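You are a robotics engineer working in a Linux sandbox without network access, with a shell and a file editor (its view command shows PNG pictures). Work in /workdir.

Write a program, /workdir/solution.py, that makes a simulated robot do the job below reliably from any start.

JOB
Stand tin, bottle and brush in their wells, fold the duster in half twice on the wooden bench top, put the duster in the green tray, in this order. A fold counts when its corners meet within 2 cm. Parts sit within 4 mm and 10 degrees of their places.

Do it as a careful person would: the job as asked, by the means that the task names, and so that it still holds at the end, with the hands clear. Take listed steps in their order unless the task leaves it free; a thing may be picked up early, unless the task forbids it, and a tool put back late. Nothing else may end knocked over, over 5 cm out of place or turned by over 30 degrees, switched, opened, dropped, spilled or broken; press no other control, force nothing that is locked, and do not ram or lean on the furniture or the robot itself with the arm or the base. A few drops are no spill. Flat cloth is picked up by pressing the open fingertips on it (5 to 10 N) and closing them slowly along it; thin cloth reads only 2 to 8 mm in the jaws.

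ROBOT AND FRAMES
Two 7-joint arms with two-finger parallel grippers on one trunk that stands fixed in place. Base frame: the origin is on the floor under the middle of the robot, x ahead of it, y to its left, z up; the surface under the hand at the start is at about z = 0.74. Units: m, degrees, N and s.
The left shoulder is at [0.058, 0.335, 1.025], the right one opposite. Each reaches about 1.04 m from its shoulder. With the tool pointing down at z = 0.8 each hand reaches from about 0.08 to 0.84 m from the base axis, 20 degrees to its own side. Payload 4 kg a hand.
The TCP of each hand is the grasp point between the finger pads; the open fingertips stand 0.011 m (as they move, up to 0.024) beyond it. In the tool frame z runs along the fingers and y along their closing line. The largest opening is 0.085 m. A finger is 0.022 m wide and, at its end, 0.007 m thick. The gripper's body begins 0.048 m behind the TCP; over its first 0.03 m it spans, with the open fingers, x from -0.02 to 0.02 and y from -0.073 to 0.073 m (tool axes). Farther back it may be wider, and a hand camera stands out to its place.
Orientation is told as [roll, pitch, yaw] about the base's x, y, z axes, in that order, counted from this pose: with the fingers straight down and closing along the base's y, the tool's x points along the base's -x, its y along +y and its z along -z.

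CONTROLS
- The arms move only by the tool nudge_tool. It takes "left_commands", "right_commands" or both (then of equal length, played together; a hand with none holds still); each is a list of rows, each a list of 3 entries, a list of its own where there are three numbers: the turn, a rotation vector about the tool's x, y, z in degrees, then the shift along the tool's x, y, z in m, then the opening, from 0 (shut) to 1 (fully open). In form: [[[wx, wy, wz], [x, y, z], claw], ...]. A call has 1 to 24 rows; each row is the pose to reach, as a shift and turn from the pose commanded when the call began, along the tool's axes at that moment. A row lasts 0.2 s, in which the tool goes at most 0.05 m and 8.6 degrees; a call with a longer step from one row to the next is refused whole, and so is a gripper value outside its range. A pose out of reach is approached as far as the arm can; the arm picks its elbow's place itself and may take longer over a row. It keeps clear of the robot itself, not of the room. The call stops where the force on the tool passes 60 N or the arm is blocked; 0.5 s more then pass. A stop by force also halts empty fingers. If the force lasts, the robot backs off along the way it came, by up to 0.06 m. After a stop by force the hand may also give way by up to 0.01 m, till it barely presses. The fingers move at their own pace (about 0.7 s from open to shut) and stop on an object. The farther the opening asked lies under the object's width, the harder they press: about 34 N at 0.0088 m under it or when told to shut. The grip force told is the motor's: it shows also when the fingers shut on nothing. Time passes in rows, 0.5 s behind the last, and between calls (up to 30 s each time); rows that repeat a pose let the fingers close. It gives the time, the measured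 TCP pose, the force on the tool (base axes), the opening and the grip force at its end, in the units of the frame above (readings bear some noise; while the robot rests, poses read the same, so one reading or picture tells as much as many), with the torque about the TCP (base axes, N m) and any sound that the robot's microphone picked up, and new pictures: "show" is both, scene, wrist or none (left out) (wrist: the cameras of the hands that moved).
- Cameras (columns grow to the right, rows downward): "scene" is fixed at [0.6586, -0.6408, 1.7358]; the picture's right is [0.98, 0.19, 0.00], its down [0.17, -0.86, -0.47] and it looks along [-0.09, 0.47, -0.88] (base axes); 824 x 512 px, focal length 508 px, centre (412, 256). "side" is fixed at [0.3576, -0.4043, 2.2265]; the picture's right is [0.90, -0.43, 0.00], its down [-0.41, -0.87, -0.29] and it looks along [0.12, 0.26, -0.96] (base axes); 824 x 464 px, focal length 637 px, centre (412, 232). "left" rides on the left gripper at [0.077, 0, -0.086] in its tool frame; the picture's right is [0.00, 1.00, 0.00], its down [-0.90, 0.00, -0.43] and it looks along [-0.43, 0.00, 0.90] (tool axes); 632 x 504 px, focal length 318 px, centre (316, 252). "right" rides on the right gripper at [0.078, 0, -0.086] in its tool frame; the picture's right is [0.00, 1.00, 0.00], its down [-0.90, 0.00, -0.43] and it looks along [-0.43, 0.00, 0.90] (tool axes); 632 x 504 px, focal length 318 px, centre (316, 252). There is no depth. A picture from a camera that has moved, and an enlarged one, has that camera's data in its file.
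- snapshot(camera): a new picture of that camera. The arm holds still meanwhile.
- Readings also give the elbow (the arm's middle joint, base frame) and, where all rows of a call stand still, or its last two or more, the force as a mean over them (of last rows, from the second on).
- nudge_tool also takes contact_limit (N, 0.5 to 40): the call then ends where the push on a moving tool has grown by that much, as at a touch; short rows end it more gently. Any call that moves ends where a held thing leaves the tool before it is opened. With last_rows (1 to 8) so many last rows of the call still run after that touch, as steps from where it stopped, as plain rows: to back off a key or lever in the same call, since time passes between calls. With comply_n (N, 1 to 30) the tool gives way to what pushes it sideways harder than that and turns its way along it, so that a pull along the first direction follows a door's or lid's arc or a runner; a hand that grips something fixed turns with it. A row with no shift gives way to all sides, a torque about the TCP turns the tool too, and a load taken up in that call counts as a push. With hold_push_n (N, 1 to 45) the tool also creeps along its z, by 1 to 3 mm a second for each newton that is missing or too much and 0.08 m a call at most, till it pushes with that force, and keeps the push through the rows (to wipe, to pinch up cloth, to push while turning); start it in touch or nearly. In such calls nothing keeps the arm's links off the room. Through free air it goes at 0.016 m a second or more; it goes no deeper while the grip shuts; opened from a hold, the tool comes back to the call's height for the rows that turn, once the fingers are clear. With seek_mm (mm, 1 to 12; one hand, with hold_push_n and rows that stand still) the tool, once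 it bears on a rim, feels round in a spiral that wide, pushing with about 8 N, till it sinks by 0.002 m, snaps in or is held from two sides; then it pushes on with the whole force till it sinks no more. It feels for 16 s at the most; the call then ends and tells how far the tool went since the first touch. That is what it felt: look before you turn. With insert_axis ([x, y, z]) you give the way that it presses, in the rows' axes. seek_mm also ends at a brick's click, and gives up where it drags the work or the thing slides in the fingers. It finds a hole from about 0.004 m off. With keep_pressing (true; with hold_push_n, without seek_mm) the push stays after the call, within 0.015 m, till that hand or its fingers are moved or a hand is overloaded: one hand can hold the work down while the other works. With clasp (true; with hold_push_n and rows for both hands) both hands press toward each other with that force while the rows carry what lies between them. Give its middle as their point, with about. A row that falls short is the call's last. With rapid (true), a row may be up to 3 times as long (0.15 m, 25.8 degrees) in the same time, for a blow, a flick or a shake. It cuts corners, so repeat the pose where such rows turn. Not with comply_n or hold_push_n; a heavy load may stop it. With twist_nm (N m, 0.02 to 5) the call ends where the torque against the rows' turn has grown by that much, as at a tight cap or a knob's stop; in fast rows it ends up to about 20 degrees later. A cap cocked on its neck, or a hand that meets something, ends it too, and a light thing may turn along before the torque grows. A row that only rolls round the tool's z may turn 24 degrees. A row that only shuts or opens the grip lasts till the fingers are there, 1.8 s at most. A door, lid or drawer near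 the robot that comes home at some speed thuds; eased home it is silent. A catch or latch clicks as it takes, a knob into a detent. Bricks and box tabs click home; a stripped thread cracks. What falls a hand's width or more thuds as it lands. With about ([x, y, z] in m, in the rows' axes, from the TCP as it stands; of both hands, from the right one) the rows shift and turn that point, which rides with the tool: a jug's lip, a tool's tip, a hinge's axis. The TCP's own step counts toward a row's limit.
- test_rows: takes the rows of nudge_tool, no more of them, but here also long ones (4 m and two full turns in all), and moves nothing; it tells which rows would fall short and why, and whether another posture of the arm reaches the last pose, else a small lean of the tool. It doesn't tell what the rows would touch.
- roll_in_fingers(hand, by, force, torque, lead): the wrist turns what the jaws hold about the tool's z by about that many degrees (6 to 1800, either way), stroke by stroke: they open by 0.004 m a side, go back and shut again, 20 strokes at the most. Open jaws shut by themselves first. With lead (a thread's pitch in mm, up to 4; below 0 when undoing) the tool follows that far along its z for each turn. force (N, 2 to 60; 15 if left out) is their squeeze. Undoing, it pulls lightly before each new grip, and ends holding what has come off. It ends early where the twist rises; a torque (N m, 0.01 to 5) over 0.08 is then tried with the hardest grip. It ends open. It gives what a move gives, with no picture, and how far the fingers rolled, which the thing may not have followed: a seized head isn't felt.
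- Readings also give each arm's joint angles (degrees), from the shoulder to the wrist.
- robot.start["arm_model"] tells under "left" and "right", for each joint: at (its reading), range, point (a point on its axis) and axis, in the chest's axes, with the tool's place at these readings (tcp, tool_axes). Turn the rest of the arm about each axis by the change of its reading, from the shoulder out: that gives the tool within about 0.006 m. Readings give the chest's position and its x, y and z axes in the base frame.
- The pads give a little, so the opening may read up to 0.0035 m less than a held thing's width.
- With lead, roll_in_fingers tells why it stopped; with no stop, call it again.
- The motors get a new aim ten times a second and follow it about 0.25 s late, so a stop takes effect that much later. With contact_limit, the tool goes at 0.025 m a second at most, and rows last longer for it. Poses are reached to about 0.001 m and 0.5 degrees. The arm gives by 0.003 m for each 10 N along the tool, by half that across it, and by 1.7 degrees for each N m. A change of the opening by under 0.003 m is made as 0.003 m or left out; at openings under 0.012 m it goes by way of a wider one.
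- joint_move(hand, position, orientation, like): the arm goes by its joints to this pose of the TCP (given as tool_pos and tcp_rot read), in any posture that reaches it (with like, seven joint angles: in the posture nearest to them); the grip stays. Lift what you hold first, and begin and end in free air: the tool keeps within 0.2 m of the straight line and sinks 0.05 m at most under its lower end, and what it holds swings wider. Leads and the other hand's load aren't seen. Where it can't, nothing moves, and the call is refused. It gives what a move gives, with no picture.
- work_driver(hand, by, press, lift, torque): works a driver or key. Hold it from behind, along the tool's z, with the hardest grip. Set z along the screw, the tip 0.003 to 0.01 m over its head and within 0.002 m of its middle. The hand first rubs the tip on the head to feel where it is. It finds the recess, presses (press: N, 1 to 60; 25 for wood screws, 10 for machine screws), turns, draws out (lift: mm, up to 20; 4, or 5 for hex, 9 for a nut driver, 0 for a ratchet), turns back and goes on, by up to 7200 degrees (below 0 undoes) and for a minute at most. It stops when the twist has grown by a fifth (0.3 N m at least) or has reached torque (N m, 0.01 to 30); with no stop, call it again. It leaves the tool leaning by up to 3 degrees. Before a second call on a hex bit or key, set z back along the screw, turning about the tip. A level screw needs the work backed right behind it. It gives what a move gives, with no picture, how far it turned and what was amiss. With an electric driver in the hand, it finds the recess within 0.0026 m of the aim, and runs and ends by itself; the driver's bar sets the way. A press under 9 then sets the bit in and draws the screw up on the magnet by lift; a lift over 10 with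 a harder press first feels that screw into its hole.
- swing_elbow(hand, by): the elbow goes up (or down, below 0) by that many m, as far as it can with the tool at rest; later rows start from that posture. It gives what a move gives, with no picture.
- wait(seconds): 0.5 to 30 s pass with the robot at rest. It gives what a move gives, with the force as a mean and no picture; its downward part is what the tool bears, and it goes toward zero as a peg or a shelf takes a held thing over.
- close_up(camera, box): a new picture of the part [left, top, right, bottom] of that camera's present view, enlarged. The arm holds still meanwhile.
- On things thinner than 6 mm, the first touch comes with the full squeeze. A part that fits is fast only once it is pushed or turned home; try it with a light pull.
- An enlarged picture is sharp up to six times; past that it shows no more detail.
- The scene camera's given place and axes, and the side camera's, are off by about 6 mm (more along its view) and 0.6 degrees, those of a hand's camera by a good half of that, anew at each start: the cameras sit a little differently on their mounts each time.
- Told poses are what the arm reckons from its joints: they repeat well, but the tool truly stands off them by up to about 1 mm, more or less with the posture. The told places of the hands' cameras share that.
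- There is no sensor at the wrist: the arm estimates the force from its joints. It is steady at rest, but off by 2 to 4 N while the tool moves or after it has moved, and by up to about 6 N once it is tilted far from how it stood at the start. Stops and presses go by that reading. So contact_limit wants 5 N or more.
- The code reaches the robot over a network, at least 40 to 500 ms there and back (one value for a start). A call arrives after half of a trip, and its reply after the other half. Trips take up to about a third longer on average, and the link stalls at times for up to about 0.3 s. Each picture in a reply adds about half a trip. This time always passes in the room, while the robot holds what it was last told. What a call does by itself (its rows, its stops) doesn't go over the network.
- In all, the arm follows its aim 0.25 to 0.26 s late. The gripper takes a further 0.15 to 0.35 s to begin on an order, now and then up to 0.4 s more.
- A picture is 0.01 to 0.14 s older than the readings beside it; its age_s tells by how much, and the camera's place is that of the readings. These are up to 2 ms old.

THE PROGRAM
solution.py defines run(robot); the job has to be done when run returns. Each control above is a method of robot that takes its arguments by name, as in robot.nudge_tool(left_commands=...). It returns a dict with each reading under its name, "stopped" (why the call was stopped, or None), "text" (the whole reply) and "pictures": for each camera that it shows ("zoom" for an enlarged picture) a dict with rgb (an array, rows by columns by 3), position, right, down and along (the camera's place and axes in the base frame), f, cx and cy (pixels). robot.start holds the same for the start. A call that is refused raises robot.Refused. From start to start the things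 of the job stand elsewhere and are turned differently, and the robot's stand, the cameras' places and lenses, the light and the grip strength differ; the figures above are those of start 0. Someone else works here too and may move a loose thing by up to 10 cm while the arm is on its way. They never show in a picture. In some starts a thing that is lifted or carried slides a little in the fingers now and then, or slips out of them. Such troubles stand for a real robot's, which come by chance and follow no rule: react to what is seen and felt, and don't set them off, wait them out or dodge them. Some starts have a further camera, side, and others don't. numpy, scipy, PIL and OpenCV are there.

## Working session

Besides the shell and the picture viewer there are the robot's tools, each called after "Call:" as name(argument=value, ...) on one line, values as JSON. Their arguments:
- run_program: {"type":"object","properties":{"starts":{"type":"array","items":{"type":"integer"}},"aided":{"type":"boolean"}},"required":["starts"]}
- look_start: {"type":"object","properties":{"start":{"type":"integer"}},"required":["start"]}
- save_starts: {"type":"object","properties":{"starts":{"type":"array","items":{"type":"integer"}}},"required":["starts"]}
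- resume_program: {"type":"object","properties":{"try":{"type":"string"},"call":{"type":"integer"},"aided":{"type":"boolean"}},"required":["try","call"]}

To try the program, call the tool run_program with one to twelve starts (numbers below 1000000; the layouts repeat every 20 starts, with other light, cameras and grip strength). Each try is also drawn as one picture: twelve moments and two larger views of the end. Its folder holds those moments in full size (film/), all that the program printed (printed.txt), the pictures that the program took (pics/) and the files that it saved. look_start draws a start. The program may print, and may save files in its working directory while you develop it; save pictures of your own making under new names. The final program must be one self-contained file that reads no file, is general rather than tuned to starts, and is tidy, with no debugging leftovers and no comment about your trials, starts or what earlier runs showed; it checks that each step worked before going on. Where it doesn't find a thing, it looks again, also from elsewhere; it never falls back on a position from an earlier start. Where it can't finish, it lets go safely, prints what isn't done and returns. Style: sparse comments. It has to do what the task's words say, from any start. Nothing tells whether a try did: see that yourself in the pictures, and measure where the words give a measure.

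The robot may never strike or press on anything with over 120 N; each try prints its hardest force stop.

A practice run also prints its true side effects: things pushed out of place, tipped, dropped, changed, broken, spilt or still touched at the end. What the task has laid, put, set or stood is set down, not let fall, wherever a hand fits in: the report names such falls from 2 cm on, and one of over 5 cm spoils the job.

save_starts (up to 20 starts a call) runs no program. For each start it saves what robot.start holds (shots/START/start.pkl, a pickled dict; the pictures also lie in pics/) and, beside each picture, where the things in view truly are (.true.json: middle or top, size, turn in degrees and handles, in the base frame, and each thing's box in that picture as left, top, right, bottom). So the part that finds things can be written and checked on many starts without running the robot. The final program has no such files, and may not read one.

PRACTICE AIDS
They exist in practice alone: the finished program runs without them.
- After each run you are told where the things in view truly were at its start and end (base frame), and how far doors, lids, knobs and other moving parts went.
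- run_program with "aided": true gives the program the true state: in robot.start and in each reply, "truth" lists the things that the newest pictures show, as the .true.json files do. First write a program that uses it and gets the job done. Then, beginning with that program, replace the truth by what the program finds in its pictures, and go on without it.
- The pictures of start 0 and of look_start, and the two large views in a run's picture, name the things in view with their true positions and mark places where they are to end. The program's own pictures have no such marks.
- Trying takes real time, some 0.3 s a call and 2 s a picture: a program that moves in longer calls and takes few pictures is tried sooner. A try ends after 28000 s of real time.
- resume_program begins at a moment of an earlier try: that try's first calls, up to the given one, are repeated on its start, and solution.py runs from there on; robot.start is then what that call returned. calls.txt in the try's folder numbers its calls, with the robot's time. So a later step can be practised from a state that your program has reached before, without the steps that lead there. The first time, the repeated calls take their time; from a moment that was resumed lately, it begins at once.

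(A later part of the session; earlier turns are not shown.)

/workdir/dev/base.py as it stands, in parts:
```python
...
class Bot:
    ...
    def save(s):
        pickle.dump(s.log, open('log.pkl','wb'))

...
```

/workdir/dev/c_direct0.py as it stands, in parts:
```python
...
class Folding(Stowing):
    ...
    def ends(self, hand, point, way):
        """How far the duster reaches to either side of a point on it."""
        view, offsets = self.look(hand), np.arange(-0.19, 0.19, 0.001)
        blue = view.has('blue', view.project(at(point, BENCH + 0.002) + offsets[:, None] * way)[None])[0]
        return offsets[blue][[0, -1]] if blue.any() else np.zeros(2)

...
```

Call:
run_program(starts=[643,644,645,646,647,648,649,650,674,677,678,671], aided=false)

```text
start 643: the program ran to its end; ended at 249 s after 155 calls; force stops 0; side effects: none; picture: runs/079_start643/film.png
truly, at the start (base frame, m): green tray middle [0.577, -0.295, 0.752], turned -12.0 degrees; polish tin middle [0.646, 0.282, 0.758], turned -115.0 degrees; oil bottle middle [0.731, 0.179, 0.789], turned 66.0 degrees; track brush middle [0.555, 0.29, 0.783], turned -34.0 degrees; duster middle [0.511, 0.077, 0.742], its own corners [[0.344, 0.225, 0.741], [0.361, -0.087, 0.741], [0.679, -0.067, 0.742], [0.658, 0.23, 0.741]], 98% lying open; wooden bench top top [0.562, -0.025, 0.74], turned 90.0 degrees; green tray top [0.538, -0.286, 0.744], turned -12.0 degrees; rivet carton middle [0.56, -0.51, 0.748], turned 0.0 degrees; roller carton middle [0.425, -0.51, 0.75], turned 0.0 degrees; guide block middle [0.545, 0.455, 0.751], turned -90.0 degrees
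truly, at the end (base frame, m): green tray middle [0.578, -0.297, 0.752], turned -12.0 degrees; polish tin middle [0.665, -0.379, 0.762], turned -161.0 degrees; oil bottle middle [0.681, -0.309, 0.793], turned 70.0 degrees; track brush middle [0.692, -0.251, 0.787], turned -142.0 degrees; duster middle [0.538, -0.281, 0.748], its own corners [[0.473, -0.194, 0.75], [0.477, -0.195, 0.745], [0.481, -0.191, 0.747], [0.483, -0.194, 0.749]], 27% lying open; wooden bench top top [0.562, -0.025, 0.74], turned 90.0 degrees; green tray top [0.539, -0.288, 0.744], turned -12.0 degrees; sash roller middle [0.52, 0.54, 0.758], turned -90.0 degrees; guide block middle [0.545, 0.455, 0.751], turned -90.0 degrees; sash stile middle [0.615, 0.53, 0.8], turned -180.0 degrees; guide block middle [0.615, 0.455, 0.751], turned -90.0 degrees; roller carton middle [0.425, -0.51, 0.75], turned 0.0 degrees; rivet carton middle [0.56, -0.51, 0.748], turned 0.0 degrees
truly, parts that move: brown card box inner wall turns from 90 (shut) to 0 (open) degrees: -0 at the start, -0 to -0 on the way, -0 at the end; brown card box left front ear turns from 90 (shut) to 0 (open) degrees: -0 at the start, -0 to -0 on the way, -0 at the end; brown card box wall top turns from 90 (shut) to 0 (open) degrees: -0 at the start, -0 to -0 on the way, -0 at the end; brown card box front wall turns from 90 (shut) to 0 (open) degrees: -0 at the start, -0 to -0 on the way, -0 at the end; brown card box right front ear turns from 90 (shut) to 0 (open) degrees: -0 at the start, -0 to -0 on the way, -0 at the end

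start 644: the program ran to its end; ended at 220 s after 133 calls; force stops 0; side effects: none; picture: runs/079_start644/film.png
truly, at the start (base frame, m): green tray middle [0.568, -0.292, 0.752], turned -13.0 degrees; polish tin middle [0.636, 0.297, 0.758], turned 44.0 degrees; oil bottle middle [0.748, 0.117, 0.789], turned 124.0 degrees; track brush middle [0.395, 0.236, 0.783], turned -50.0 degrees; duster middle [0.54, 0.06, 0.742], its own corners [[0.365, 0.199, 0.741], [0.398, -0.111, 0.741], [0.715, -0.076, 0.742], [0.68, 0.219, 0.741]], 98% lying open; wooden bench top top [0.561, -0.025, 0.74], turned 90.0 degrees; green tray top [0.529, -0.283, 0.744], turned -13.0 degrees; rivet carton middle [0.56, -0.51, 0.748], turned 0.0 degrees; roller carton middle [0.425, -0.51, 0.75], turned 0.0 degrees; guide block middle [0.545, 0.455, 0.751], turned -90.0 degrees; guide block middle [0.615, 0.455, 0.751], turned -90.0 degrees; brown card box inner wall middle [0.515, -0.621, 0.741], turned to -0.0 degrees (shut 90.0, open 0.0); sash stile middle [0.615, 0.53, 0.8], turned -180.0 degrees
truly, at the end (base frame, m): green tray middle [0.568, -0.292, 0.752], turned -13.0 degrees; polish tin middle [0.655, -0.374, 0.762], turned 42.0 degrees; oil bottle middle [0.67, -0.304, 0.793], turned 124.0 degrees; track brush middle [0.683, -0.245, 0.787], turned -52.0 degrees; duster middle [0.527, -0.277, 0.748], its own corners [[0.469, -0.186, 0.75], [0.47, -0.19, 0.745], [0.472, -0.185, 0.746], [0.477, -0.186, 0.749]], 26% lying open; wooden bench top top [0.561, -0.025, 0.74], turned 90.0 degrees; green tray top [0.529, -0.283, 0.744], turned -13.0 degrees; dust seal middle [0.44, 0.625, 0.752], turned -90.0 degrees; sash roller middle [0.52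, 0.54, 0.758], turned -90.0 degrees; sash roller middle [0.52, 0.625, 0.758], turned -90.0 degrees; guide block middle [0.545, 0.455, 0.751], turned -90.0 degrees; sash stile middle [0.615, 0.53, 0.8], turned -180.0 degrees; sash stile middle [0.615, 0.615, 0.8], turned -180.0 degrees; guide block middle [0.615, 0.455, 0.751], turned -90.0 degrees; roller carton middle [0.425, -0.51, 0.75], turned 0.0 degrees; rivet carton middle [0.56, -0.51, 0.748], turned 0.0 degrees
truly, parts that move: brown card box inner wall turns from 90 (shut) to 0 (open) degrees: -0 at the start, -0 to -0 on the way, -0 at the end; brown card box left front ear turns from 90 (shut) to 0 (open) degrees: -0 at the start, -0 to -0 on the way, -0 at the end; brown card box front wall turns from 90 (shut) to 0 (open) degrees: -0 at the start, -0 to -0 on the way, -0 at the end; brown card box right side turns from 90 (shut) to 0 (open) degrees: 0 at the start, 0 to 0 on the way, 0 at the end

start 645: the program ran to its end; ended at 338 s after 170 calls; force stops 0; side effects: none; picture: runs/079_start645/film.png
truly, at the start (base frame, m): green tray middle [0.556, -0.173, 0.752], turned -87.0 degrees; polish tin middle [0.538, 0.388, 0.759], turned 87.0 degrees; oil bottle middle [0.658, 0.427, 0.789], turned 164.0 degrees; track brush middle [0.648, 0.346, 0.783], turned -78.0 degrees; duster middle [0.446, 0.209, 0.742], its own corners [[0.263, 0.336, 0.741], [0.317, 0.027, 0.741], [0.631, 0.085, 0.742], [0.577, 0.377, 0.741]], 98% lying open; wooden bench top top [0.461, 0.075, 0.74], turned 90.0 degrees; green tray top [0.554, -0.133, 0.744], turned -87.0 degrees; guide block middle [0.445, 0.555, 0.751], turned -90.0 degrees; guide block middle [0.515, 0.555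, 0.751], turned -90.0 degrees; sash stile middle [0.515, 0.63, 0.8], turned -180.0 degrees; sash roller middle [0.42, 0.64, 0.758], turned -90.0 degrees; rivet carton middle [0.46, -0.41, 0.748], turned 0.0 degrees; sash stile middle [0.515, 0.715, 0.8], turned -180.0 degrees; sash roller middle [0.42, 0.725, 0.758], turned -90.0 degrees; roller carton middle [0.325, -0.41, 0.75], turned 0.0 degrees
truly, at the end (base frame, m): green tray middle [0.556, -0.173, 0.752], turned -87.0 degrees; polish tin middle [0.498, -0.279, 0.762], turned 85.0 degrees; oil bottle middle [0.571, -0.275, 0.793], turned 164.0 degrees; track brush middle [0.631, -0.271, 0.787], turned 137.0 degrees; duster middle [0.551, -0.124, 0.747], its own corners [[0.468, -0.052, 0.75], [0.47, -0.058, 0.745], [0.471, -0.052, 0.746], [0.473, -0.052, 0.748]], 26% lying open; wooden bench top top [0.461, 0.075, 0.74], turned 90.0 degrees; green tray top [0.553, -0.133, 0.744], turned -87.0 degrees; guide block middle [0.445, 0.555, 0.751], turned -90.0 degrees; sash roller middle [0.42, 0.64, 0.758], turned -90.0 degrees; sash stile middle [0.515, 0.63, 0.8], turned -180.0 degrees; dust seal middle [0.34, 0.725, 0.752], turned -90.0 degrees; guide block middle [0.515, 0.555, 0.751], turned -90.0 degrees; sash roller middle [0.42, 0.725, 0.758], turned -90.0 degrees; sash stile middle [0.515, 0.715, 0.8], turned -180.0 degrees; rivet carton middle [0.46, -0.41, 0.748], turned 0.0 degrees; roller rail middle [0.305, 0.925, 0.762], turned -90.0 degrees
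truly, parts that move: brown card box inner wall turns from 90 (shut) to 0 (open) degrees: -0 at the start, -0 to -0 on the way, -0 at the end; brown card box front wall turns from 90 (shut) to 0 (open) degrees: -0 at the start, -0 to -0 on the way, -0 at the end; brown card box right front ear turns from 90 (shut) to 0 (open) degrees: -0 at the start, -0 to -0 on the way, -0 at the end; brown card box right side turns from 90 (shut) to 0 (open) degrees: 0 at the start, 0 to 0 on the way, 0 at the end; brown card box right back ear turns from 90 (shut) to 0 (open) degrees: 0 at the start, 0 to 0 on the way, 0 at the end; brown card box back wall turns from 90 (shut) to 0 (open) degrees: -0 at the start, -0 to -0 on the way, -0 at the end

start 646: the program ran to its end; ended at 281 s after 136 calls; force stops 0; side effects: none; picture: runs/079_start646/film.png
truly, at the start (base frame, m): green tray middle [0.604, -0.266, 0.752], turned 81.0 degrees; polish tin middle [0.722, 0.236, 0.758], turned 105.0 degrees; oil bottle middle [0.44, 0.272, 0.789], turned -83.0 degrees; track brush middle [0.608, 0.289, 0.783], turned 14.0 degrees; duster middle [0.54, 0.06, 0.742], its own corners [[0.365, 0.199, 0.741], [0.398, -0.111, 0.741], [0.715, -0.076, 0.742], [0.679, 0.22, 0.741]], 98% lying open; wooden bench top top [0.562, -0.025, 0.74], turned 90.0 degrees; green tray top [0.598, -0.306, 0.744], turned 81.0 degrees; guide block middle [0.545, 0.455, 0.751], turned -90.0 degrees; guide block middle [0.615, 0.455, 0.751], turned -90.0 degrees; sash stile middle [0.615, 0.53, 0.8], turned -180.0 degrees; sash roller middle [0.52, 0.54, 0.758], turned -90.0 degrees; roller carton middle [0.425, -0.51, 0.75], turned 0.0 degrees; rivet carton middle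 [0.56, -0.51, 0.748], turned 0.0 degrees; sash stile middle [0.615, 0.615, 0.8], turned -180.0 degrees; dust seal middle [0.44, 0.625, 0.752], turned -90.0 degrees; sash roller middle [0.52, 0.625, 0.758], turned -90.0 degrees
truly, at the end (base frame, m): green tray middle [0.603, -0.265, 0.752], turned 81.0 degrees; polish tin middle [0.681, -0.173, 0.762], turned 108.0 degrees; oil bottle middle [0.609, -0.162, 0.793], turned -103.0 degrees; track brush middle [0.551, -0.153, 0.787], turned 25.0 degrees; duster middle [0.594, -0.299, 0.748], its own corners [[0.507, -0.364, 0.749], [0.51, -0.36, 0.745], [0.505, -0.358, 0.746], [0.505, -0.354, 0.749]], 27% lying open; wooden bench top top [0.562, -0.025, 0.74], turned 90.0 degrees; green tray top [0.597, -0.304, 0.744], turned 81.0 degrees; sash roller middle [0.52, 0.54, 0.758], turned -90.0 degrees; sash roller middle [0.52, 0.625, 0.758], turned -90.0 degrees; guide block middle [0.545, 0.455, 0.751], turned -90.0 degrees; sash stile middle [0.615, 0.53, 0.8], turned -180.0 degrees; sash stile middle [0.615, 0.615, 0.8], turned -180.0 degrees; guide block middle [0.615, 0.455, 0.751], turned -90.0 degrees; rivet carton middle [0.56, -0.51, 0.748], turned 0.0 degrees; roller carton middle [0.425, -0.51, 0.75], turned 0.0 degrees
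truly, parts that move: brown card box inner wall turns from 90 (shut) to 0 (open) degrees: -0 at the start, -0 to -0 on the way, -0 at the end; brown card box right front ear turns from 90 (shut) to 0 (open) degrees: -0 at the start, -0 to -0 on the way, -0 at the end; brown card box wall top turns from 90 (shut) to 0 (open) degrees: -0 at the start, -0 to -0 on the way, -0 at the end; brown card box front wall turns from 90 (shut) to 0 (open) degrees: -0 at the start, -0 to -0 on the way, -0 at the end; brown card box right side turns from 90 (shut) to 0 (open) degrees: 0 at the start, 0 to 0 on the way, 0 at the end; brown card box left front ear turns from 90 (shut) to 0 (open) degrees: -0 at the start, -0 to -0 on the way, -0 at the end

start 647: the program ran to its end; ended at 226 s after 133 calls; force stops 0; side effects: none; picture: runs/079_start647/film.png
truly, at the start (base frame, m): green tray middle [0.504, -0.207, 0.752], turned 28.0 degrees; polish tin middle [0.669, 0.391, 0.758], turned -16.0 degrees; oil bottle middle [0.511, 0.345, 0.789], turned 26.0 degrees; track brush middle [0.587, 0.393, 0.783], turned -108.0 degrees; duster middle [0.49, 0.16, 0.742], its own corners [[0.315, 0.299, 0.741], [0.348, -0.011, 0.741], [0.665, 0.024, 0.742], [0.629, 0.32, 0.741]], 98% lying open; wooden bench top top [0.511, 0.075, 0.74], turned 90.0 degrees; green tray top [0.469, -0.226, 0.744], turned 28.0 degrees; guide block middle [0.495, 0.555, 0.751], turned -90.0 degrees; guide block middle [0.565, 0.555, 0.751], turned -90.0 degrees; sash stile middle [0.565, 0.63, 0.8], turned -180.0 degrees; sash roller middle [0.47, 0.64, 0.758], turned -90.0 degrees
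truly, at the end (base frame, m): green tray middle [0.504, -0.207, 0.752], turned 28.0 degrees; polish tin middle [0.624, -0.213, 0.762], turned -16.0 degrees; oil bottle middle [0.589, -0.149, 0.793], turned 29.0 degrees; track brush middle [0.561, -0.097, 0.787], turned -146.0 degrees; duster middle [0.464, -0.218, 0.748], its own corners [[0.362, -0.185, 0.75], [0.364, -0.188, 0.745], [0.364, -0.18, 0.747], [0.368, -0.178, 0.749]], 27% lying open; wooden bench top top [0.511, 0.075, 0.74], turned 90.0 degrees; green tray top [0.469, -0.226, 0.744], turned 28.0 degrees; sash roller middle [0.47, 0.64, 0.758], turned -90.0 degrees; guide block middle [0.495, 0.555, 0.751], turned -90.0 degrees; sash stile middle [0.565, 0.63, 0.8], turned -180.0 degrees; sash roller middle [0.47, 0.725, 0.758], turned -90.0 degrees; guide block middle [0.565, 0.555, 0.751], turned -90.0 degrees; sash stile middle [0.565, 0.715, 0.8], turned -180.0 degrees; roller carton middle [0.375, -0.41, 0.75], turned 0.0 degrees; rivet carton middle [0.51, -0.41, 0.748], turned 0.0 degrees
truly, parts that move: brown card box right front ear turns from 90 (shut) to 0 (open) degrees: -0 at the start, -0 to -0 on the way, -0 at the end; brown card box wall top turns from 90 (shut) to 0 (open) degrees: -0 at the start, -0 to -0 on the way, -0 at the end; brown card box front wall turns from 90 (shut) to 0 (open) degrees: -0 at the start, -0 to -0 on the way, -0 at the end; brown card box inner wall turns from 90 (shut) to 0 (open) degrees: -0 at the start, -0 to -0 on the way, -0 at the end; brown card box right side turns from 90 (shut) to 0 (open) degrees: 0 at the start, 0 to 0 on the way, 0 at the end; brown card box left front ear turns from 90 (shut) to 0 (open) degrees: -0 at the start, -0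 to -0 on the way, -0 at the end

start 648: the program ran to its end; ended at 224 s after 133 calls; force stops 0; side effects: none; picture: runs/079_start648/film.png
truly, at the start (base frame, m): green tray middle [0.442, -0.254, 0.752], turned 33.0 degrees; polish tin middle [0.623, 0.298, 0.758], turned -136.0 degrees; oil bottle middle [0.293, 0.291, 0.789], turned 13.0 degrees; track brush middle [0.432, 0.289, 0.783], turned -174.0 degrees; duster middle [0.44, 0.11, 0.742], its own corners [[0.265, 0.249, 0.741], [0.298, -0.061, 0.741], [0.615, -0.026, 0.742], [0.58, 0.269, 0.741]], 98% lying open; wooden bench top top [0.461, 0.025, 0.74], turned 90.0 degrees; green tray top [0.408, -0.276, 0.744], turned 33.0 degrees; guide block middle [0.445, 0.505, 0.751], turned -90.0 degrees; guide block middle [0.515, 0.505, 0.751], turned -90.0 degrees; sash stile middle [0.515, 0.58, 0.8], turned -180.0 degrees; rivet carton middle [0.46, -0.46, 0.748], turned 0.0 degrees; sash roller middle [0.42, 0.59, 0.758], turned -90.0 degrees; roller carton middle [0.325, -0.46, 0.75], turned 0.0 degrees
truly, at the end (base frame, m): green tray middle [0.441, -0.258, 0.752], turned 34.0 degrees; polish tin middle [0.56, -0.253, 0.762], turned -135.0 degrees; oil bottle middle [0.521, -0.192, 0.793], turned 18.0 degrees; track brush middle [0.488, -0.143, 0.787], turned -128.0 degrees; duster middle [0.406, -0.277, 0.748], its own corners [[0.3, -0.249, 0.75], [0.305, -0.252, 0.745], [0.304, -0.242, 0.746], [0.308, -0.24, 0.749]], 27% lying open; wooden bench top top [0.461, 0.025, 0.74], turned 90.0 degrees; green tray top [0.408, -0.28, 0.744], turned 34.0 degrees; sash roller middle [0.42, 0.59, 0.758], turned -90.0 degrees; sash stile middle [0.515, 0.58, 0.8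], turned -180.0 degrees; guide block middle [0.445, 0.505, 0.751], turned -90.0 degrees; dust seal middle [0.34, 0.675, 0.752], turned -90.0 degrees; sash roller middle [0.42, 0.675, 0.758], turned -90.0 degrees; sash stile middle [0.515, 0.665, 0.8], turned -180.0 degrees; guide block middle [0.515, 0.505, 0.751], turned -90.0 degrees; roller carton middle [0.325, -0.46, 0.75], turned 0.0 degrees; rivet carton middle [0.46, -0.46, 0.748], turned 0.0 degrees
truly, parts that move: brown card box right front ear turns from 90 (shut) to 0 (open) degrees: -0 at the start, -0 to -0 on the way, -0 at the end; brown card box inner wall turns from 90 (shut) to 0 (open) degrees: -0 at the start, -0 to -0 on the way, -0 at the end; brown card box wall top turns from 90 (shut) to 0 (open) degrees: -0 at the start, -0 to -0 on the way, -0 at the end; brown card box front wall turns from 90 (shut) to 0 (open) degrees: -0 at the start, -0 to -0 on the way, -0 at the end; brown card box right side turns from 90 (shut) to 0 (open) degrees: 0 at the start, 0 to 0 on the way, 0 at the end; brown card box left front ear turns from 90 (shut) to 0 (open) degrees: -0 at the start, -0 to -0 on the way, -0 at the end

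start 649: the program ran to its end; ended at 352 s after 189 calls; force stops 0; side effects: none; picture: runs/079_start649/film.png
truly, at the start (base frame, m): green tray middle [0.503, -0.374, 0.752], turned 17.0 degrees; polish tin middle [0.578, 0.279, 0.758], turned -29.0 degrees; oil bottle middle [0.584, 0.155, 0.789], turned -88.0 degrees; track brush middle [0.673, 0.169, 0.783], turned -168.0 degrees; duster middle [0.49, -0.04, 0.742], its own corners [[0.315, 0.099, 0.741], [0.348, -0.211, 0.741], [0.665, -0.176, 0.742], [0.629, 0.12, 0.741]], 98% lying open; wooden bench top top [0.512, -0.125, 0.74], turned 90.0 degrees; green tray top [0.465, -0.386, 0.744], turned 17.0 degrees; guide block middle [0.495, 0.355, 0.751], turned -90.0 degrees; guide block middle [0.565, 0.355, 0.751], turned -90.0 degrees; sash stile middle [0.565, 0.43, 0.8], turned -180.0 degrees; sash roller middle [0.47, 0.44, 0.758], turned -90.0 degrees
truly, at the end (base frame, m): green tray middle [0.501, -0.375, 0.752], turned 17.0 degrees; polish tin middle [0.616, -0.404, 0.762], turned -26.0 degrees; oil bottle middle [0.596, -0.335, 0.793], turned -82.0 degrees; track brush middle [0.579, -0.279, 0.787], turned 55.0 degrees; duster middle [0.464, -0.383, 0.748], its own corners [[0.369, -0.33, 0.75], [0.372, -0.333, 0.745], [0.374, -0.326, 0.746], [0.377, -0.325, 0.749]], 27% lying open; wooden bench top top [0.512, -0.125, 0.74], turned 90.0 degrees; green tray top [0.463, -0.387, 0.744], turned 17.0 degrees; dust seal middle [0.39, 0.525, 0.752], turned -90.0 degrees; sash roller middle [0.47, 0.525, 0.758], turned -90.0 degrees; roller rail middle [0.355, 0.725, 0.762], turned -90.0 degrees; sash roller middle [0.47, 0.44, 0.758], turned -90.0 degrees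; sash stile middle [0.565, 0.515, 0.8], turned -180.0 degrees; sash stile middle [0.565, 0.43, 0.8], turned -180.0 degrees; guide block middle [0.495, 0.355, 0.751], turned -90.0 degrees; guide block middle [0.565, 0.355, 0.751], turned -90.0 degrees; roller carton middle [0.375, -0.61, 0.75], turned 0.0 degrees
truly, parts that move: brown card box inner wall turns from 90 (shut) to 0 (open) degrees: -0 at the start, -0 to -0 on the way, -0 at the end; brown card box wall top turns from 90 (shut) to 0 (open) degrees: -0 at the start, -0 to -0 on the way, -0 at the end; brown card box front wall turns from 90 (shut) to 0 (open) degrees: -0 at the start, -0 to -0 on the way, -0 at the end; brown card box left front ear turns from 90 (shut) to 0 (open) degrees: -0 at the start, -0 to -0 on the way, -0 at the end

start 650: the program ran to its end; ended at 328 s after 157 calls; force stops 0; side effects: none; picture: runs/079_start650/film.png
truly, at the start (base frame, m): green tray middle [0.505, -0.244, 0.752], turned -115.0 degrees; polish tin middle [0.597, 0.314, 0.758], turned -12.0 degrees; oil bottle middle [0.414, 0.282, 0.789], turned 178.0 degrees; track brush middle [0.536, 0.379, 0.783], turned -32.0 degrees; duster middle [0.49, 0.11, 0.742], its own corners [[0.315, 0.249, 0.741], [0.348, -0.061, 0.741], [0.665, -0.026, 0.742], [0.63, 0.269, 0.741]], 98% lying open; wooden bench top top [0.511, 0.025, 0.74], turned 90.0 degrees; green tray top [0.522, -0.208, 0.744], turned -115.0 degrees; guide block middle [0.565, 0.505, 0.751], turned -90.0 degrees; guide block middle [0.495, 0.505, 0.751], turned -90.0 degrees; sash stile middle [0.565, 0.58, 0.8], turned -180.0 degrees; sash roller middle [0.47, 0.59, 0.758], turned -90.0 degrees; sash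 stile middle [0.565, 0.665, 0.8], turned -180.0 degrees; sash roller middle [0.47, 0.675, 0.758], turned -90.0 degrees
truly, at the end (base frame, m): green tray middle [0.505, -0.245, 0.752], turned -115.0 degrees; polish tin middle [0.406, -0.311, 0.762], turned 0.0 degrees; oil bottle middle [0.471, -0.342, 0.793], turned 145.0 degrees; track brush middle [0.525, -0.368, 0.787], turned -42.0 degrees; duster middle [0.521, -0.206, 0.748], its own corners [[0.417, -0.239, 0.75], [0.423, -0.239, 0.745], [0.416, -0.231, 0.746], [0.417, -0.227, 0.749]], 27% lying open; wooden bench top top [0.511, 0.025, 0.74], turned 90.0 degrees; green tray top [0.522, -0.209, 0.744], turned -115.0 degrees; dust seal middle [0.39, 0.675, 0.752], turned -90.0 degrees; sash roller middle [0.47, 0.59, 0.758], turned -90.0 degrees; guide block middle [0.495, 0.505, 0.751], turned -90.0 degrees; sash roller middle [0.47, 0.675, 0.758], turned -90.0 degrees; sash stile middle [0.565, 0.58, 0.8], turned -180.0 degrees; sash stile middle [0.565, 0.665, 0.8], turned -180.0 degrees; guide block middle [0.565, 0.505, 0.751], turned -90.0 degrees; roller rail middle [0.355, 0.875, 0.762], turned -90.0 degrees; rivet carton middle [0.51, -0.46, 0.748], turned 0.0 degrees
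truly, parts that move: brown card box inner wall turns from 90 (shut) to 0 (open) degrees: -0 at the start, -0 to -0 on the way, -0 at the end; brown card box wall top turns from 90 (shut) to 0 (open) degrees: -0 at the start, -0 to -0 on the way, -0 at the end; brown card box right front ear turns from 90 (shut) to 0 (open) degrees: -0 at the start, -0 to -0 on the way, -0 at the end; brown card box front wall turns from 90 (shut) to 0 (open) degrees: -0 at the start, -0 to -0 on the way, -0 at the end; brown card box left front ear turns from 90 (shut) to 0 (open) degrees: -0 at the start, -0 to -0 on the way, -0 at the end

start 674: the program ran to its end; ended at 239 s after 129 calls; force stops 0; side effects: none; picture: runs/079_start674/film.png
truly, at the start (base frame, m): green tray middle [0.497, -0.319, 0.752], turned 3.0 degrees; polish tin middle [0.57, 0.221, 0.758], turned 159.0 degrees; oil bottle middle [0.461, 0.241, 0.789], turned 170.0 degrees; track brush middle [0.637, 0.117, 0.783], turned 143.0 degrees; duster middle [0.42, 0.019, 0.742], its own corners [[0.246, 0.16, 0.741], [0.278, -0.152, 0.741], [0.594, -0.118, 0.742], [0.56, 0.178, 0.741]], 98% lying open; wooden bench top top [0.462, -0.075, 0.74], turned 90.0 degrees; green tray top [0.457, -0.321, 0.744], turned 3.0 degrees; guide block middle [0.515, 0.405, 0.751], turned -90.0 degrees; guide block middle [0.445, 0.405, 0.751], turned -90.0 degrees; sash stile middle [0.515, 0.48, 0.8], turned -180.0 degrees; sash roller middle [0.42, 0.49, 0.758], turned -90.0 degrees; sash stile middle [0.515, 0.565, 0.8], turned -180.0 degrees
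truly, at the end (base frame, m): green tray middle [0.496, -0.317, 0.752], turned 4.0 degrees; polish tin middle [0.601, -0.372, 0.762], turned 168.0 degrees; oil bottle middle [0.596, -0.299, 0.793], turned 168.0 degrees; track brush middle [0.594, -0.241, 0.787], turned 93.0 degrees; duster middle [0.454, -0.306, 0.748], its own corners [[0.375, -0.232, 0.753], [0.376, -0.235, 0.745], [0.378, -0.23, 0.746], [0.383, -0.229, 0.75]], 27% lying open; wooden bench top top [0.462, -0.075, 0.74], turned 90.0 degrees; green tray top [0.456, -0.319, 0.744], turned 4.0 degrees; dust seal middle [0.34, 0.575, 0.752], turned -90.0 degrees; sash roller middle [0.42, 0.575, 0.758], turned -90.0 degrees; sash roller middle [0.42, 0.49, 0.758], turned -90.0 degrees; sash stile middle [0.515, 0.565, 0.8], turned -180.0 degrees; sash stile middle [0.515, 0.48, 0.8], turned -180.0 degrees; guide block middle [0.445, 0.405, 0.751], turned -90.0 degrees; roller rail middle [0.305, 0.775, 0.762], turned -90.0 degrees; guide block middle [0.515, 0.405, 0.751], turned -90.0 degrees; rivet carton middle [0.46, -0.56, 0.748], turned 0.0 degrees
truly, parts that move: brown card box inner wall turns from 90 (shut) to 0 (open) degrees: -0 at the start, -0 to -0 on the way, -0 at the end; brown card box wall top turns from 90 (shut) to 0 (open) degrees: -0 at the start, -0 to -0 on the way, -0 at the end; brown card box right front ear turns from 90 (shut) to 0 (open) degrees: -0 at the start, -0 to -0 on the way, -0 at the end; brown card box front wall turns from 90 (shut) to 0 (open) degrees: -0 at the start, -0 to -0 on the way, -0 at the end; brown card box left front ear turns from 90 (shut) to 0 (open) degrees: -0 at the start, -0 to -0 on the way, -0 at the end; brown card box right side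 turns from 90 (shut) to 0 (open) degrees: 0 at the start, 0 to 0 on the way, 0 at the end

start 677: the program ran to its end; ended at 261 s after 149 calls; force stops 0; side effects: none; picture: runs/079_start677/film.png
truly, at the start (base frame, m): green tray middle [0.533, -0.279, 0.752], turned -21.0 degrees; polish tin middle [0.543, 0.279, 0.758], turned 126.0 degrees; oil bottle middle [0.742, 0.243, 0.789], turned -64.0 degrees; track brush middle [0.638, 0.269, 0.783], turned 138.0 degrees; duster middle [0.54, 0.06, 0.742], its own corners [[0.365, 0.199, 0.741], [0.398, -0.111, 0.741], [0.715, -0.076, 0.742], [0.679, 0.22, 0.741]], 98% lying open; wooden bench top top [0.562, -0.025, 0.74], turned 90.0 degrees; green tray top [0.496, -0.264, 0.744], turned -21.0 degrees; roller carton middle [0.425, -0.51, 0.75], turned 0.0 degrees; rivet carton middle [0.56, -0.51, 0.748], turned 0.0 degrees; guide block middle [0.545, 0.455, 0.751], turned -90.0 degrees
truly, at the end (base frame, m): green tray middle [0.533, -0.279, 0.752], turned -21.0 degrees; polish tin middle [0.607, -0.373, 0.762], turned 130.0 degrees; oil bottle middle [0.633, -0.306, 0.793], turned -63.0 degrees; track brush middle [0.654, -0.249, 0.787], turned 20.0 degrees; duster middle [0.493, -0.26, 0.747], its own corners [[0.446, -0.162, 0.75], [0.449, -0.164, 0.745], [0.451, -0.16, 0.746], [0.456, -0.162, 0.749]], 27% lying open; wooden bench top top [0.562, -0.025, 0.74], turned 90.0 degrees; green tray top [0.496, -0.264, 0.744], turned -21.0 degrees; dust seal middle [0.44, 0.625, 0.752], turned -90.0 degrees; sash roller middle [0.52, 0.54, 0.758], turned -90.0 degrees; sash roller middle [0.52, 0.625, 0.758], turned -90.0 degrees; guide block middle [0.545, 0.455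, 0.751], turned -90.0 degrees; sash stile middle [0.615, 0.53, 0.8], turned -180.0 degrees; sash stile middle [0.615, 0.615, 0.8], turned -180.0 degrees; roller rail middle [0.405, 0.825, 0.762], turned -90.0 degrees; guide block middle [0.615, 0.455, 0.751], turned -90.0 degrees; roller carton middle [0.425, -0.51, 0.75], turned 0.0 degrees
truly, parts that move: brown card box inner wall turns from 90 (shut) to 0 (open) degrees: -0 at the start, -0 to -0 on the way, -0 at the end; brown card box wall top turns from 90 (shut) to 0 (open) degrees: -0 at the start, -0 to -0 on the way, -0 at the end; brown card box left front ear turns from 90 (shut) to 0 (open) degrees: -0 at the start, -0 to -0 on the way, -0 at the end; brown card box front wall turns from 90 (shut) to 0 (open) degrees: -0 at the start, -0 to -0 on the way, -0 at the end; brown card box right front ear turns from 90 (shut) to 0 (open) degrees: -0 at the start, -0 to -0 on the way, -0 at the end; brown card box right side turns from 90 (shut) to 0 (open) degrees: 0 at the start, 0 to 0 on the way, 0 at the end

start 678: the program ran to its end; ended at 249 s after 144 calls; force stops 0; side effects: none; picture: runs/079_start678/film.png
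truly, at the start (base frame, m): green tray middle [0.589, -0.331, 0.752], turned 150.0 degrees; polish tin middle [0.755, 0.189, 0.758], turned -116.0 degrees; oil bottle middle [0.536, 0.246, 0.789], turned -117.0 degrees; track brush middle [0.731, 0.028, 0.783], turned -98.0 degrees; duster middle [0.54, 0.01, 0.742], its own corners [[0.365, 0.149, 0.741], [0.398, -0.161, 0.741], [0.715, -0.126, 0.742], [0.679, 0.17, 0.741]], 98% lying open; wooden bench top top [0.562, -0.075, 0.74], turned 90.0 degrees; green tray top [0.624, -0.351, 0.744], turned 150.0 degrees; guide block middle [0.545, 0.405, 0.751], turned -90.0 degrees; guide block middle [0.615, 0.405, 0.751], turned -90.0 degrees; sash stile middle [0.615, 0.48, 0.8], turned -180.0 degrees; sash roller middle [0.52, 0.49, 0.758], turned -90.0 degrees; roller carton middle [0.425, -0.56, 0.75], turned 0.0 degrees; rivet carton middle [0.56, -0.56, 0.748], turned 0.0 degrees; sash stile middle [0.615, 0.565, 0.8], turned -180.0 degrees; sash roller middle [0.52, 0.575, 0.758], turned -90.0 degrees; dust seal middle [0.44, 0.575, 0.752], turned -90.0 degrees
truly, at the end (base frame, m): green tray middle [0.59, -0.331, 0.752], turned 150.0 degrees; polish tin middle [0.533, -0.226, 0.762], turned -103.0 degrees; oil bottle middle [0.497, -0.288, 0.793], turned -113.0 degrees; track brush middle [0.467, -0.34, 0.787], turned -80.0 degrees; duster middle [0.624, -0.343, 0.747], its own corners [[0.59, -0.241, 0.75], [0.594, -0.242, 0.745], [0.599, -0.238, 0.746], [0.604, -0.241, 0.749]], 27% lying open; wooden bench top top [0.562, -0.075, 0.74], turned 90.0 degrees; green tray top [0.625, -0.351, 0.744], turned 150.0 degrees; dust seal middle [0.44, 0.575, 0.752], turned -90.0 degrees; sash roller middle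 [0.52, 0.575, 0.758], turned -90.0 degrees; sash roller middle [0.52, 0.49, 0.758], turned -90.0 degrees; sash stile middle [0.615, 0.565, 0.8], turned -180.0 degrees; sash stile middle [0.615, 0.48, 0.8], turned -180.0 degrees; guide block middle [0.545, 0.405, 0.751], turned -90.0 degrees; rivet carton middle [0.56, -0.56, 0.748], turned 0.0 degrees; guide block middle [0.615, 0.405, 0.751], turned -90.0 degrees; roller carton middle [0.425, -0.56, 0.75], turned 0.0 degrees

start 671: the program ran to its end; ended at 296 s after 149 calls; force stops 0; side effects: none; picture: runs/079_start671/film.png
truly, at the start (base frame, m): green tray middle [0.593, -0.261, 0.752], turned -25.0 degrees; polish tin middle [0.736, 0.301, 0.758], turned -75.0 degrees; oil bottle middle [0.497, 0.343, 0.789], turned 33.0 degrees; track brush middle [0.658, 0.37, 0.783], turned -75.0 degrees; duster middle [0.54, 0.11, 0.742], its own corners [[0.365, 0.249, 0.741], [0.398, -0.061, 0.741], [0.715, -0.026, 0.742], [0.679, 0.27, 0.741]], 98% lying open; wooden bench top top [0.561, 0.025, 0.74], turned 90.0 degrees; green tray top [0.556, -0.244, 0.744], turned -25.0 degrees; guide block middle [0.545, 0.505, 0.751], turned -90.0 degrees; rivet carton middle [0.56, -0.46, 0.748], turned 0.0 degrees; roller carton middle [0.425, -0.46, 0.75], turned 0.0 degrees; guide block middle [0.615, 0.505, 0.751], turned -90.0 degrees; sash stile middle [0.615, 0.58, 0.8], turned -180.0 degrees; sash roller middle [0.52, 0.59, 0.758], turned -90.0 degrees; brown card box inner wall middle [0.515, -0.571, 0.741], turned to -0.0 degrees (shut 90.0, open 0.0)
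truly, at the end (base frame, m): green tray middle [0.592, -0.261, 0.752], turned -25.0 degrees; polish tin middle [0.658, -0.359, 0.762], turned -90.0 degrees; oil bottle middle [0.688, -0.294, 0.793], turned 29.0 degrees; track brush middle [0.714, -0.24, 0.787], turned 163.0 degrees; duster middle [0.553, -0.242, 0.748], its own corners [[0.513, -0.142, 0.749], [0.517, -0.143, 0.745], [0.518, -0.141, 0.747], [0.518, -0.144, 0.748]], 27% lying open; wooden bench top top [0.561, 0.025, 0.74], turned 90.0 degrees; green tray top [0.556, -0.244, 0.744], turned -25.0 degrees; dust seal middle [0.44, 0.675, 0.752], turned -90.0 degrees; sash roller middle [0.52, 0.59, 0.758], turned -90.0 degrees; guide block middle [0.545, 0.505, 0.751], turned -90.0 degrees; sash roller middle [0.52, 0.675, 0.758], turned -90.0 degrees; sash stile middle [0.615, 0.58, 0.8], turned -180.0 degrees; sash stile middle [0.615, 0.665, 0.8], turned -180.0 degrees; guide block middle [0.615, 0.505, 0.751], turned -90.0 degrees; rivet carton middle [0.56, -0.46, 0.748], turned 0.0 degrees; roller carton middle [0.425, -0.46, 0.75], turned 0.0 degrees
truly, parts that move: brown card box inner wall turns from 90 (shut) to 0 (open) degrees: -0 at the start, -0 to -0 on the way, -0 at the end; brown card box wall top turns from 90 (shut) to 0 (open) degrees: -0 at the start, -0 to -0 on the way, -0 at the end; brown card box left front ear turns from 90 (shut) to 0 (open) degrees: -0 at the start, -0 to -0 on the way, -0 at the end; brown card box front wall turns from 90 (shut) to 0 (open) degrees: -0 at the start, -0 to -0 on the way, -0 at the end; brown card box right front ear turns from 90 (shut) to 0 (open) degrees: -0 at the start, -0 to -0 on the way, -0 at the end; brown card box right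 side turns from 90 (shut) to 0 (open) degrees: 0 at the start, 0 to 0 on the way, 0 at the end
```

```bash
cd /workdir && cat > v/chk079.py <<'E'
import numpy as np, itertools
D={643:((.578,-.297),-12,(.665,-.379),(.681,-.309),(.692,-.251),(.538,-.281),[[0.473,-0.194,0.75],[0.477,-0.195,0.745],[0.481,-0.191,0.747],[0.483,-0.194,0.749]]),
644:((.568,-.292),-13,(.655,-.374),(.67,-.304),(.683,-.245),(.527,-.277),[[0.469,-0.186,0.75],[0.47,-0.19,0.745],[0.472,-0.185,0.746],[0.477,-0.186,0.749]]),
645:((.556,-.173),-87,(.498,-.279),(.571,-.275),(.631,-.271),(.551,-.124),[[0.468,-0.052,0.75],[0.47,-0.058,0.745],[0.471,-0.052,0.746],[0.473,-0.052,0.748]]),
646:((.603,-.265),81,(.681,-.173),(.609,-.162),(.551,-.153),(.594,-.299),[[0.507,-0.364,0.749],[0.51,-0.36,0.745],[0.505,-0.358,0.746],[0.505,-0.354,0.749]]),
647:((.504,-.207),28,(.624,-.213),(.589,-.149),(.561,-.097),(.464,-.218),[[0.362,-0.185,0.75],[0.364,-0.188,0.745],[0.364,-0.18,0.747],[0.368,-0.178,0.749]]),
648:((.441,-.258),34,(.56,-.253),(.521,-.192),(.488,-.143),(.406,-.277),[[0.3,-0.249,0.75],[0.305,-0.252,0.745],[0.304,-0.242,0.746],[0.308,-0.24,0.749]]),
649:((.501,-.375),17,(.616,-.404),(.596,-.335),(.579,-.279),(.464,-.383),[[0.369,-0.33,0.75],[0.372,-0.333,0.745],[0.374,-0.326,0.746],[0.377,-0.325,0.749]]),
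650:((.505,-.245),-115,(.406,-.311),(.471,-.342),(.525,-.368),(.521,-.206),[[0.417,-0.239,0.75],[0.423,-0.239,0.745],[0.416,-0.231,0.746],[0.417,-0.227,0.749]]),
674:((.496,-.317),4,(.601,-.372),(.596,-.299),(.594,-.241),(.454,-.306),[[0.375,-0.232,0.753],[0.376,-0.235,0.745],[0.378,-0.23,0.746],[0.383,-0.229,0.75]]),
677:((.533,-.279),-21,(.607,-.373),(.633,-.306),(.654,-.249),(.493,-.26),[[0.446,-0.162,0.75],[0.449,-0.164,0.745],[0.451,-0.16,0.746],[0.456,-0.162,0.749]]),
678:((.59,-.331),150,(.533,-.226),(.497,-.288),(.467,-.34),(.624,-.343),[[0.59,-0.241,0.75],[0.594,-0.242,0.745],[0.599,-0.238,0.746],[0.604,-0.241,0.749]]),
671:((.592,-.261),-25,(.658,-.359),(.688,-.294),(.714,-.24),(.553,-.242),[[0.513,-0.142,0.749],[0.517,-0.143,0.745],[0.518,-0.141,0.747],[0.518,-0.144,0.748]])}
E
tail -5 v/chk066.py >> v/chk079.py; python3 v/chk079.py; wc -c runs/079_*/printed.txt; cmp solution.py v/cand_d.py && echo same
for d in runs/079_*; do echo $d $(awk '{t=$2; if (t-p>7.3 && t>100 && $4=="nudge_tool") printf "%s(%.0f) ", $1, t; p=t}' $d/calls.txt); done
python3 - <<'E'
from PIL import Image
import glob
ds=sorted(glob.glob('runs/079_*'))
im=Image.new('RGB',(4*460,3*367))
for i,d in enumerate(ds):
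    f=sorted(glob.glob(d+'/pics/*.png'))[-1]
    im.paste(Image.open(f).convert('RGB').resize((460,367)),((i%4)*460,(i//4)*367))
im.save('/tmp/ends.png')
E
```

```text
643 wells mm [0.4 1.4 1.5] corner gap 10.0 duster off [-2.  7.]
644 wells mm [2.  1.1 1.5] corner gap 9.0 duster off [-3.  5.]
645 wells mm [1.9 0.9 0.4] corner gap 8.1 duster off [-9. -2.]
646 wells mm [1.4 0.8 1.4] corner gap 10.2 duster off [5. 4.]
647 wells mm [1.2 1.2 0.2] corner gap 11.5 duster off [-0.  9.]
648 wells mm [0.7 1.3 1.8] corner gap 13.0 duster off [0. 4.]
649 wells mm [0.6 0.7 1.4] corner gap 10.2 duster off [2. 3.]
650 wells mm [0.2 0.4 1.1] corner gap 14.0 duster off [-2. -2.]
674 wells mm [1.1 1.2 1.7] corner gap 10.5 duster off [-1. 14.]
677 wells mm [1.  1.2 1.2] corner gap 10.0 duster off [-4.  3.]
678 wells mm [0.6 0.9 0.9] corner gap 14.0 duster off [ 5. -7.]
671 wells mm [1.1 1.1 0.4] corner gap 5.7 duster off [-3.  1.]
0 runs/079_start643/printed.txt
0 runs/079_start644/printed.txt
0 runs/079_start645/printed.txt
0 runs/079_start646/printed.txt
0 runs/079_start647/printed.txt
0 runs/079_start648/printed.txt
0 runs/079_start649/printed.txt
0 runs/079_start650/printed.txt
0 runs/079_start671/printed.txt
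0 runs/079_start674/printed.txt
0 runs/079_start677/printed.txt
0 runs/079_start678/printed.txt
0 total
same
runs/079_start643 131(192)
runs/079_start644
runs/079_start645 60(100)
runs/079_start646 103(193) 112(221)
runs/079_start647 88(132) 109(177)
runs/079_start648 109(168)
runs/079_start649 84(139) 104(185) 165(297)
runs/079_start650 133(268)
runs/079_start671 124(222)
runs/079_start674 105(188)
runs/079_start677 125(209)
runs/079_start678 123(203)
```

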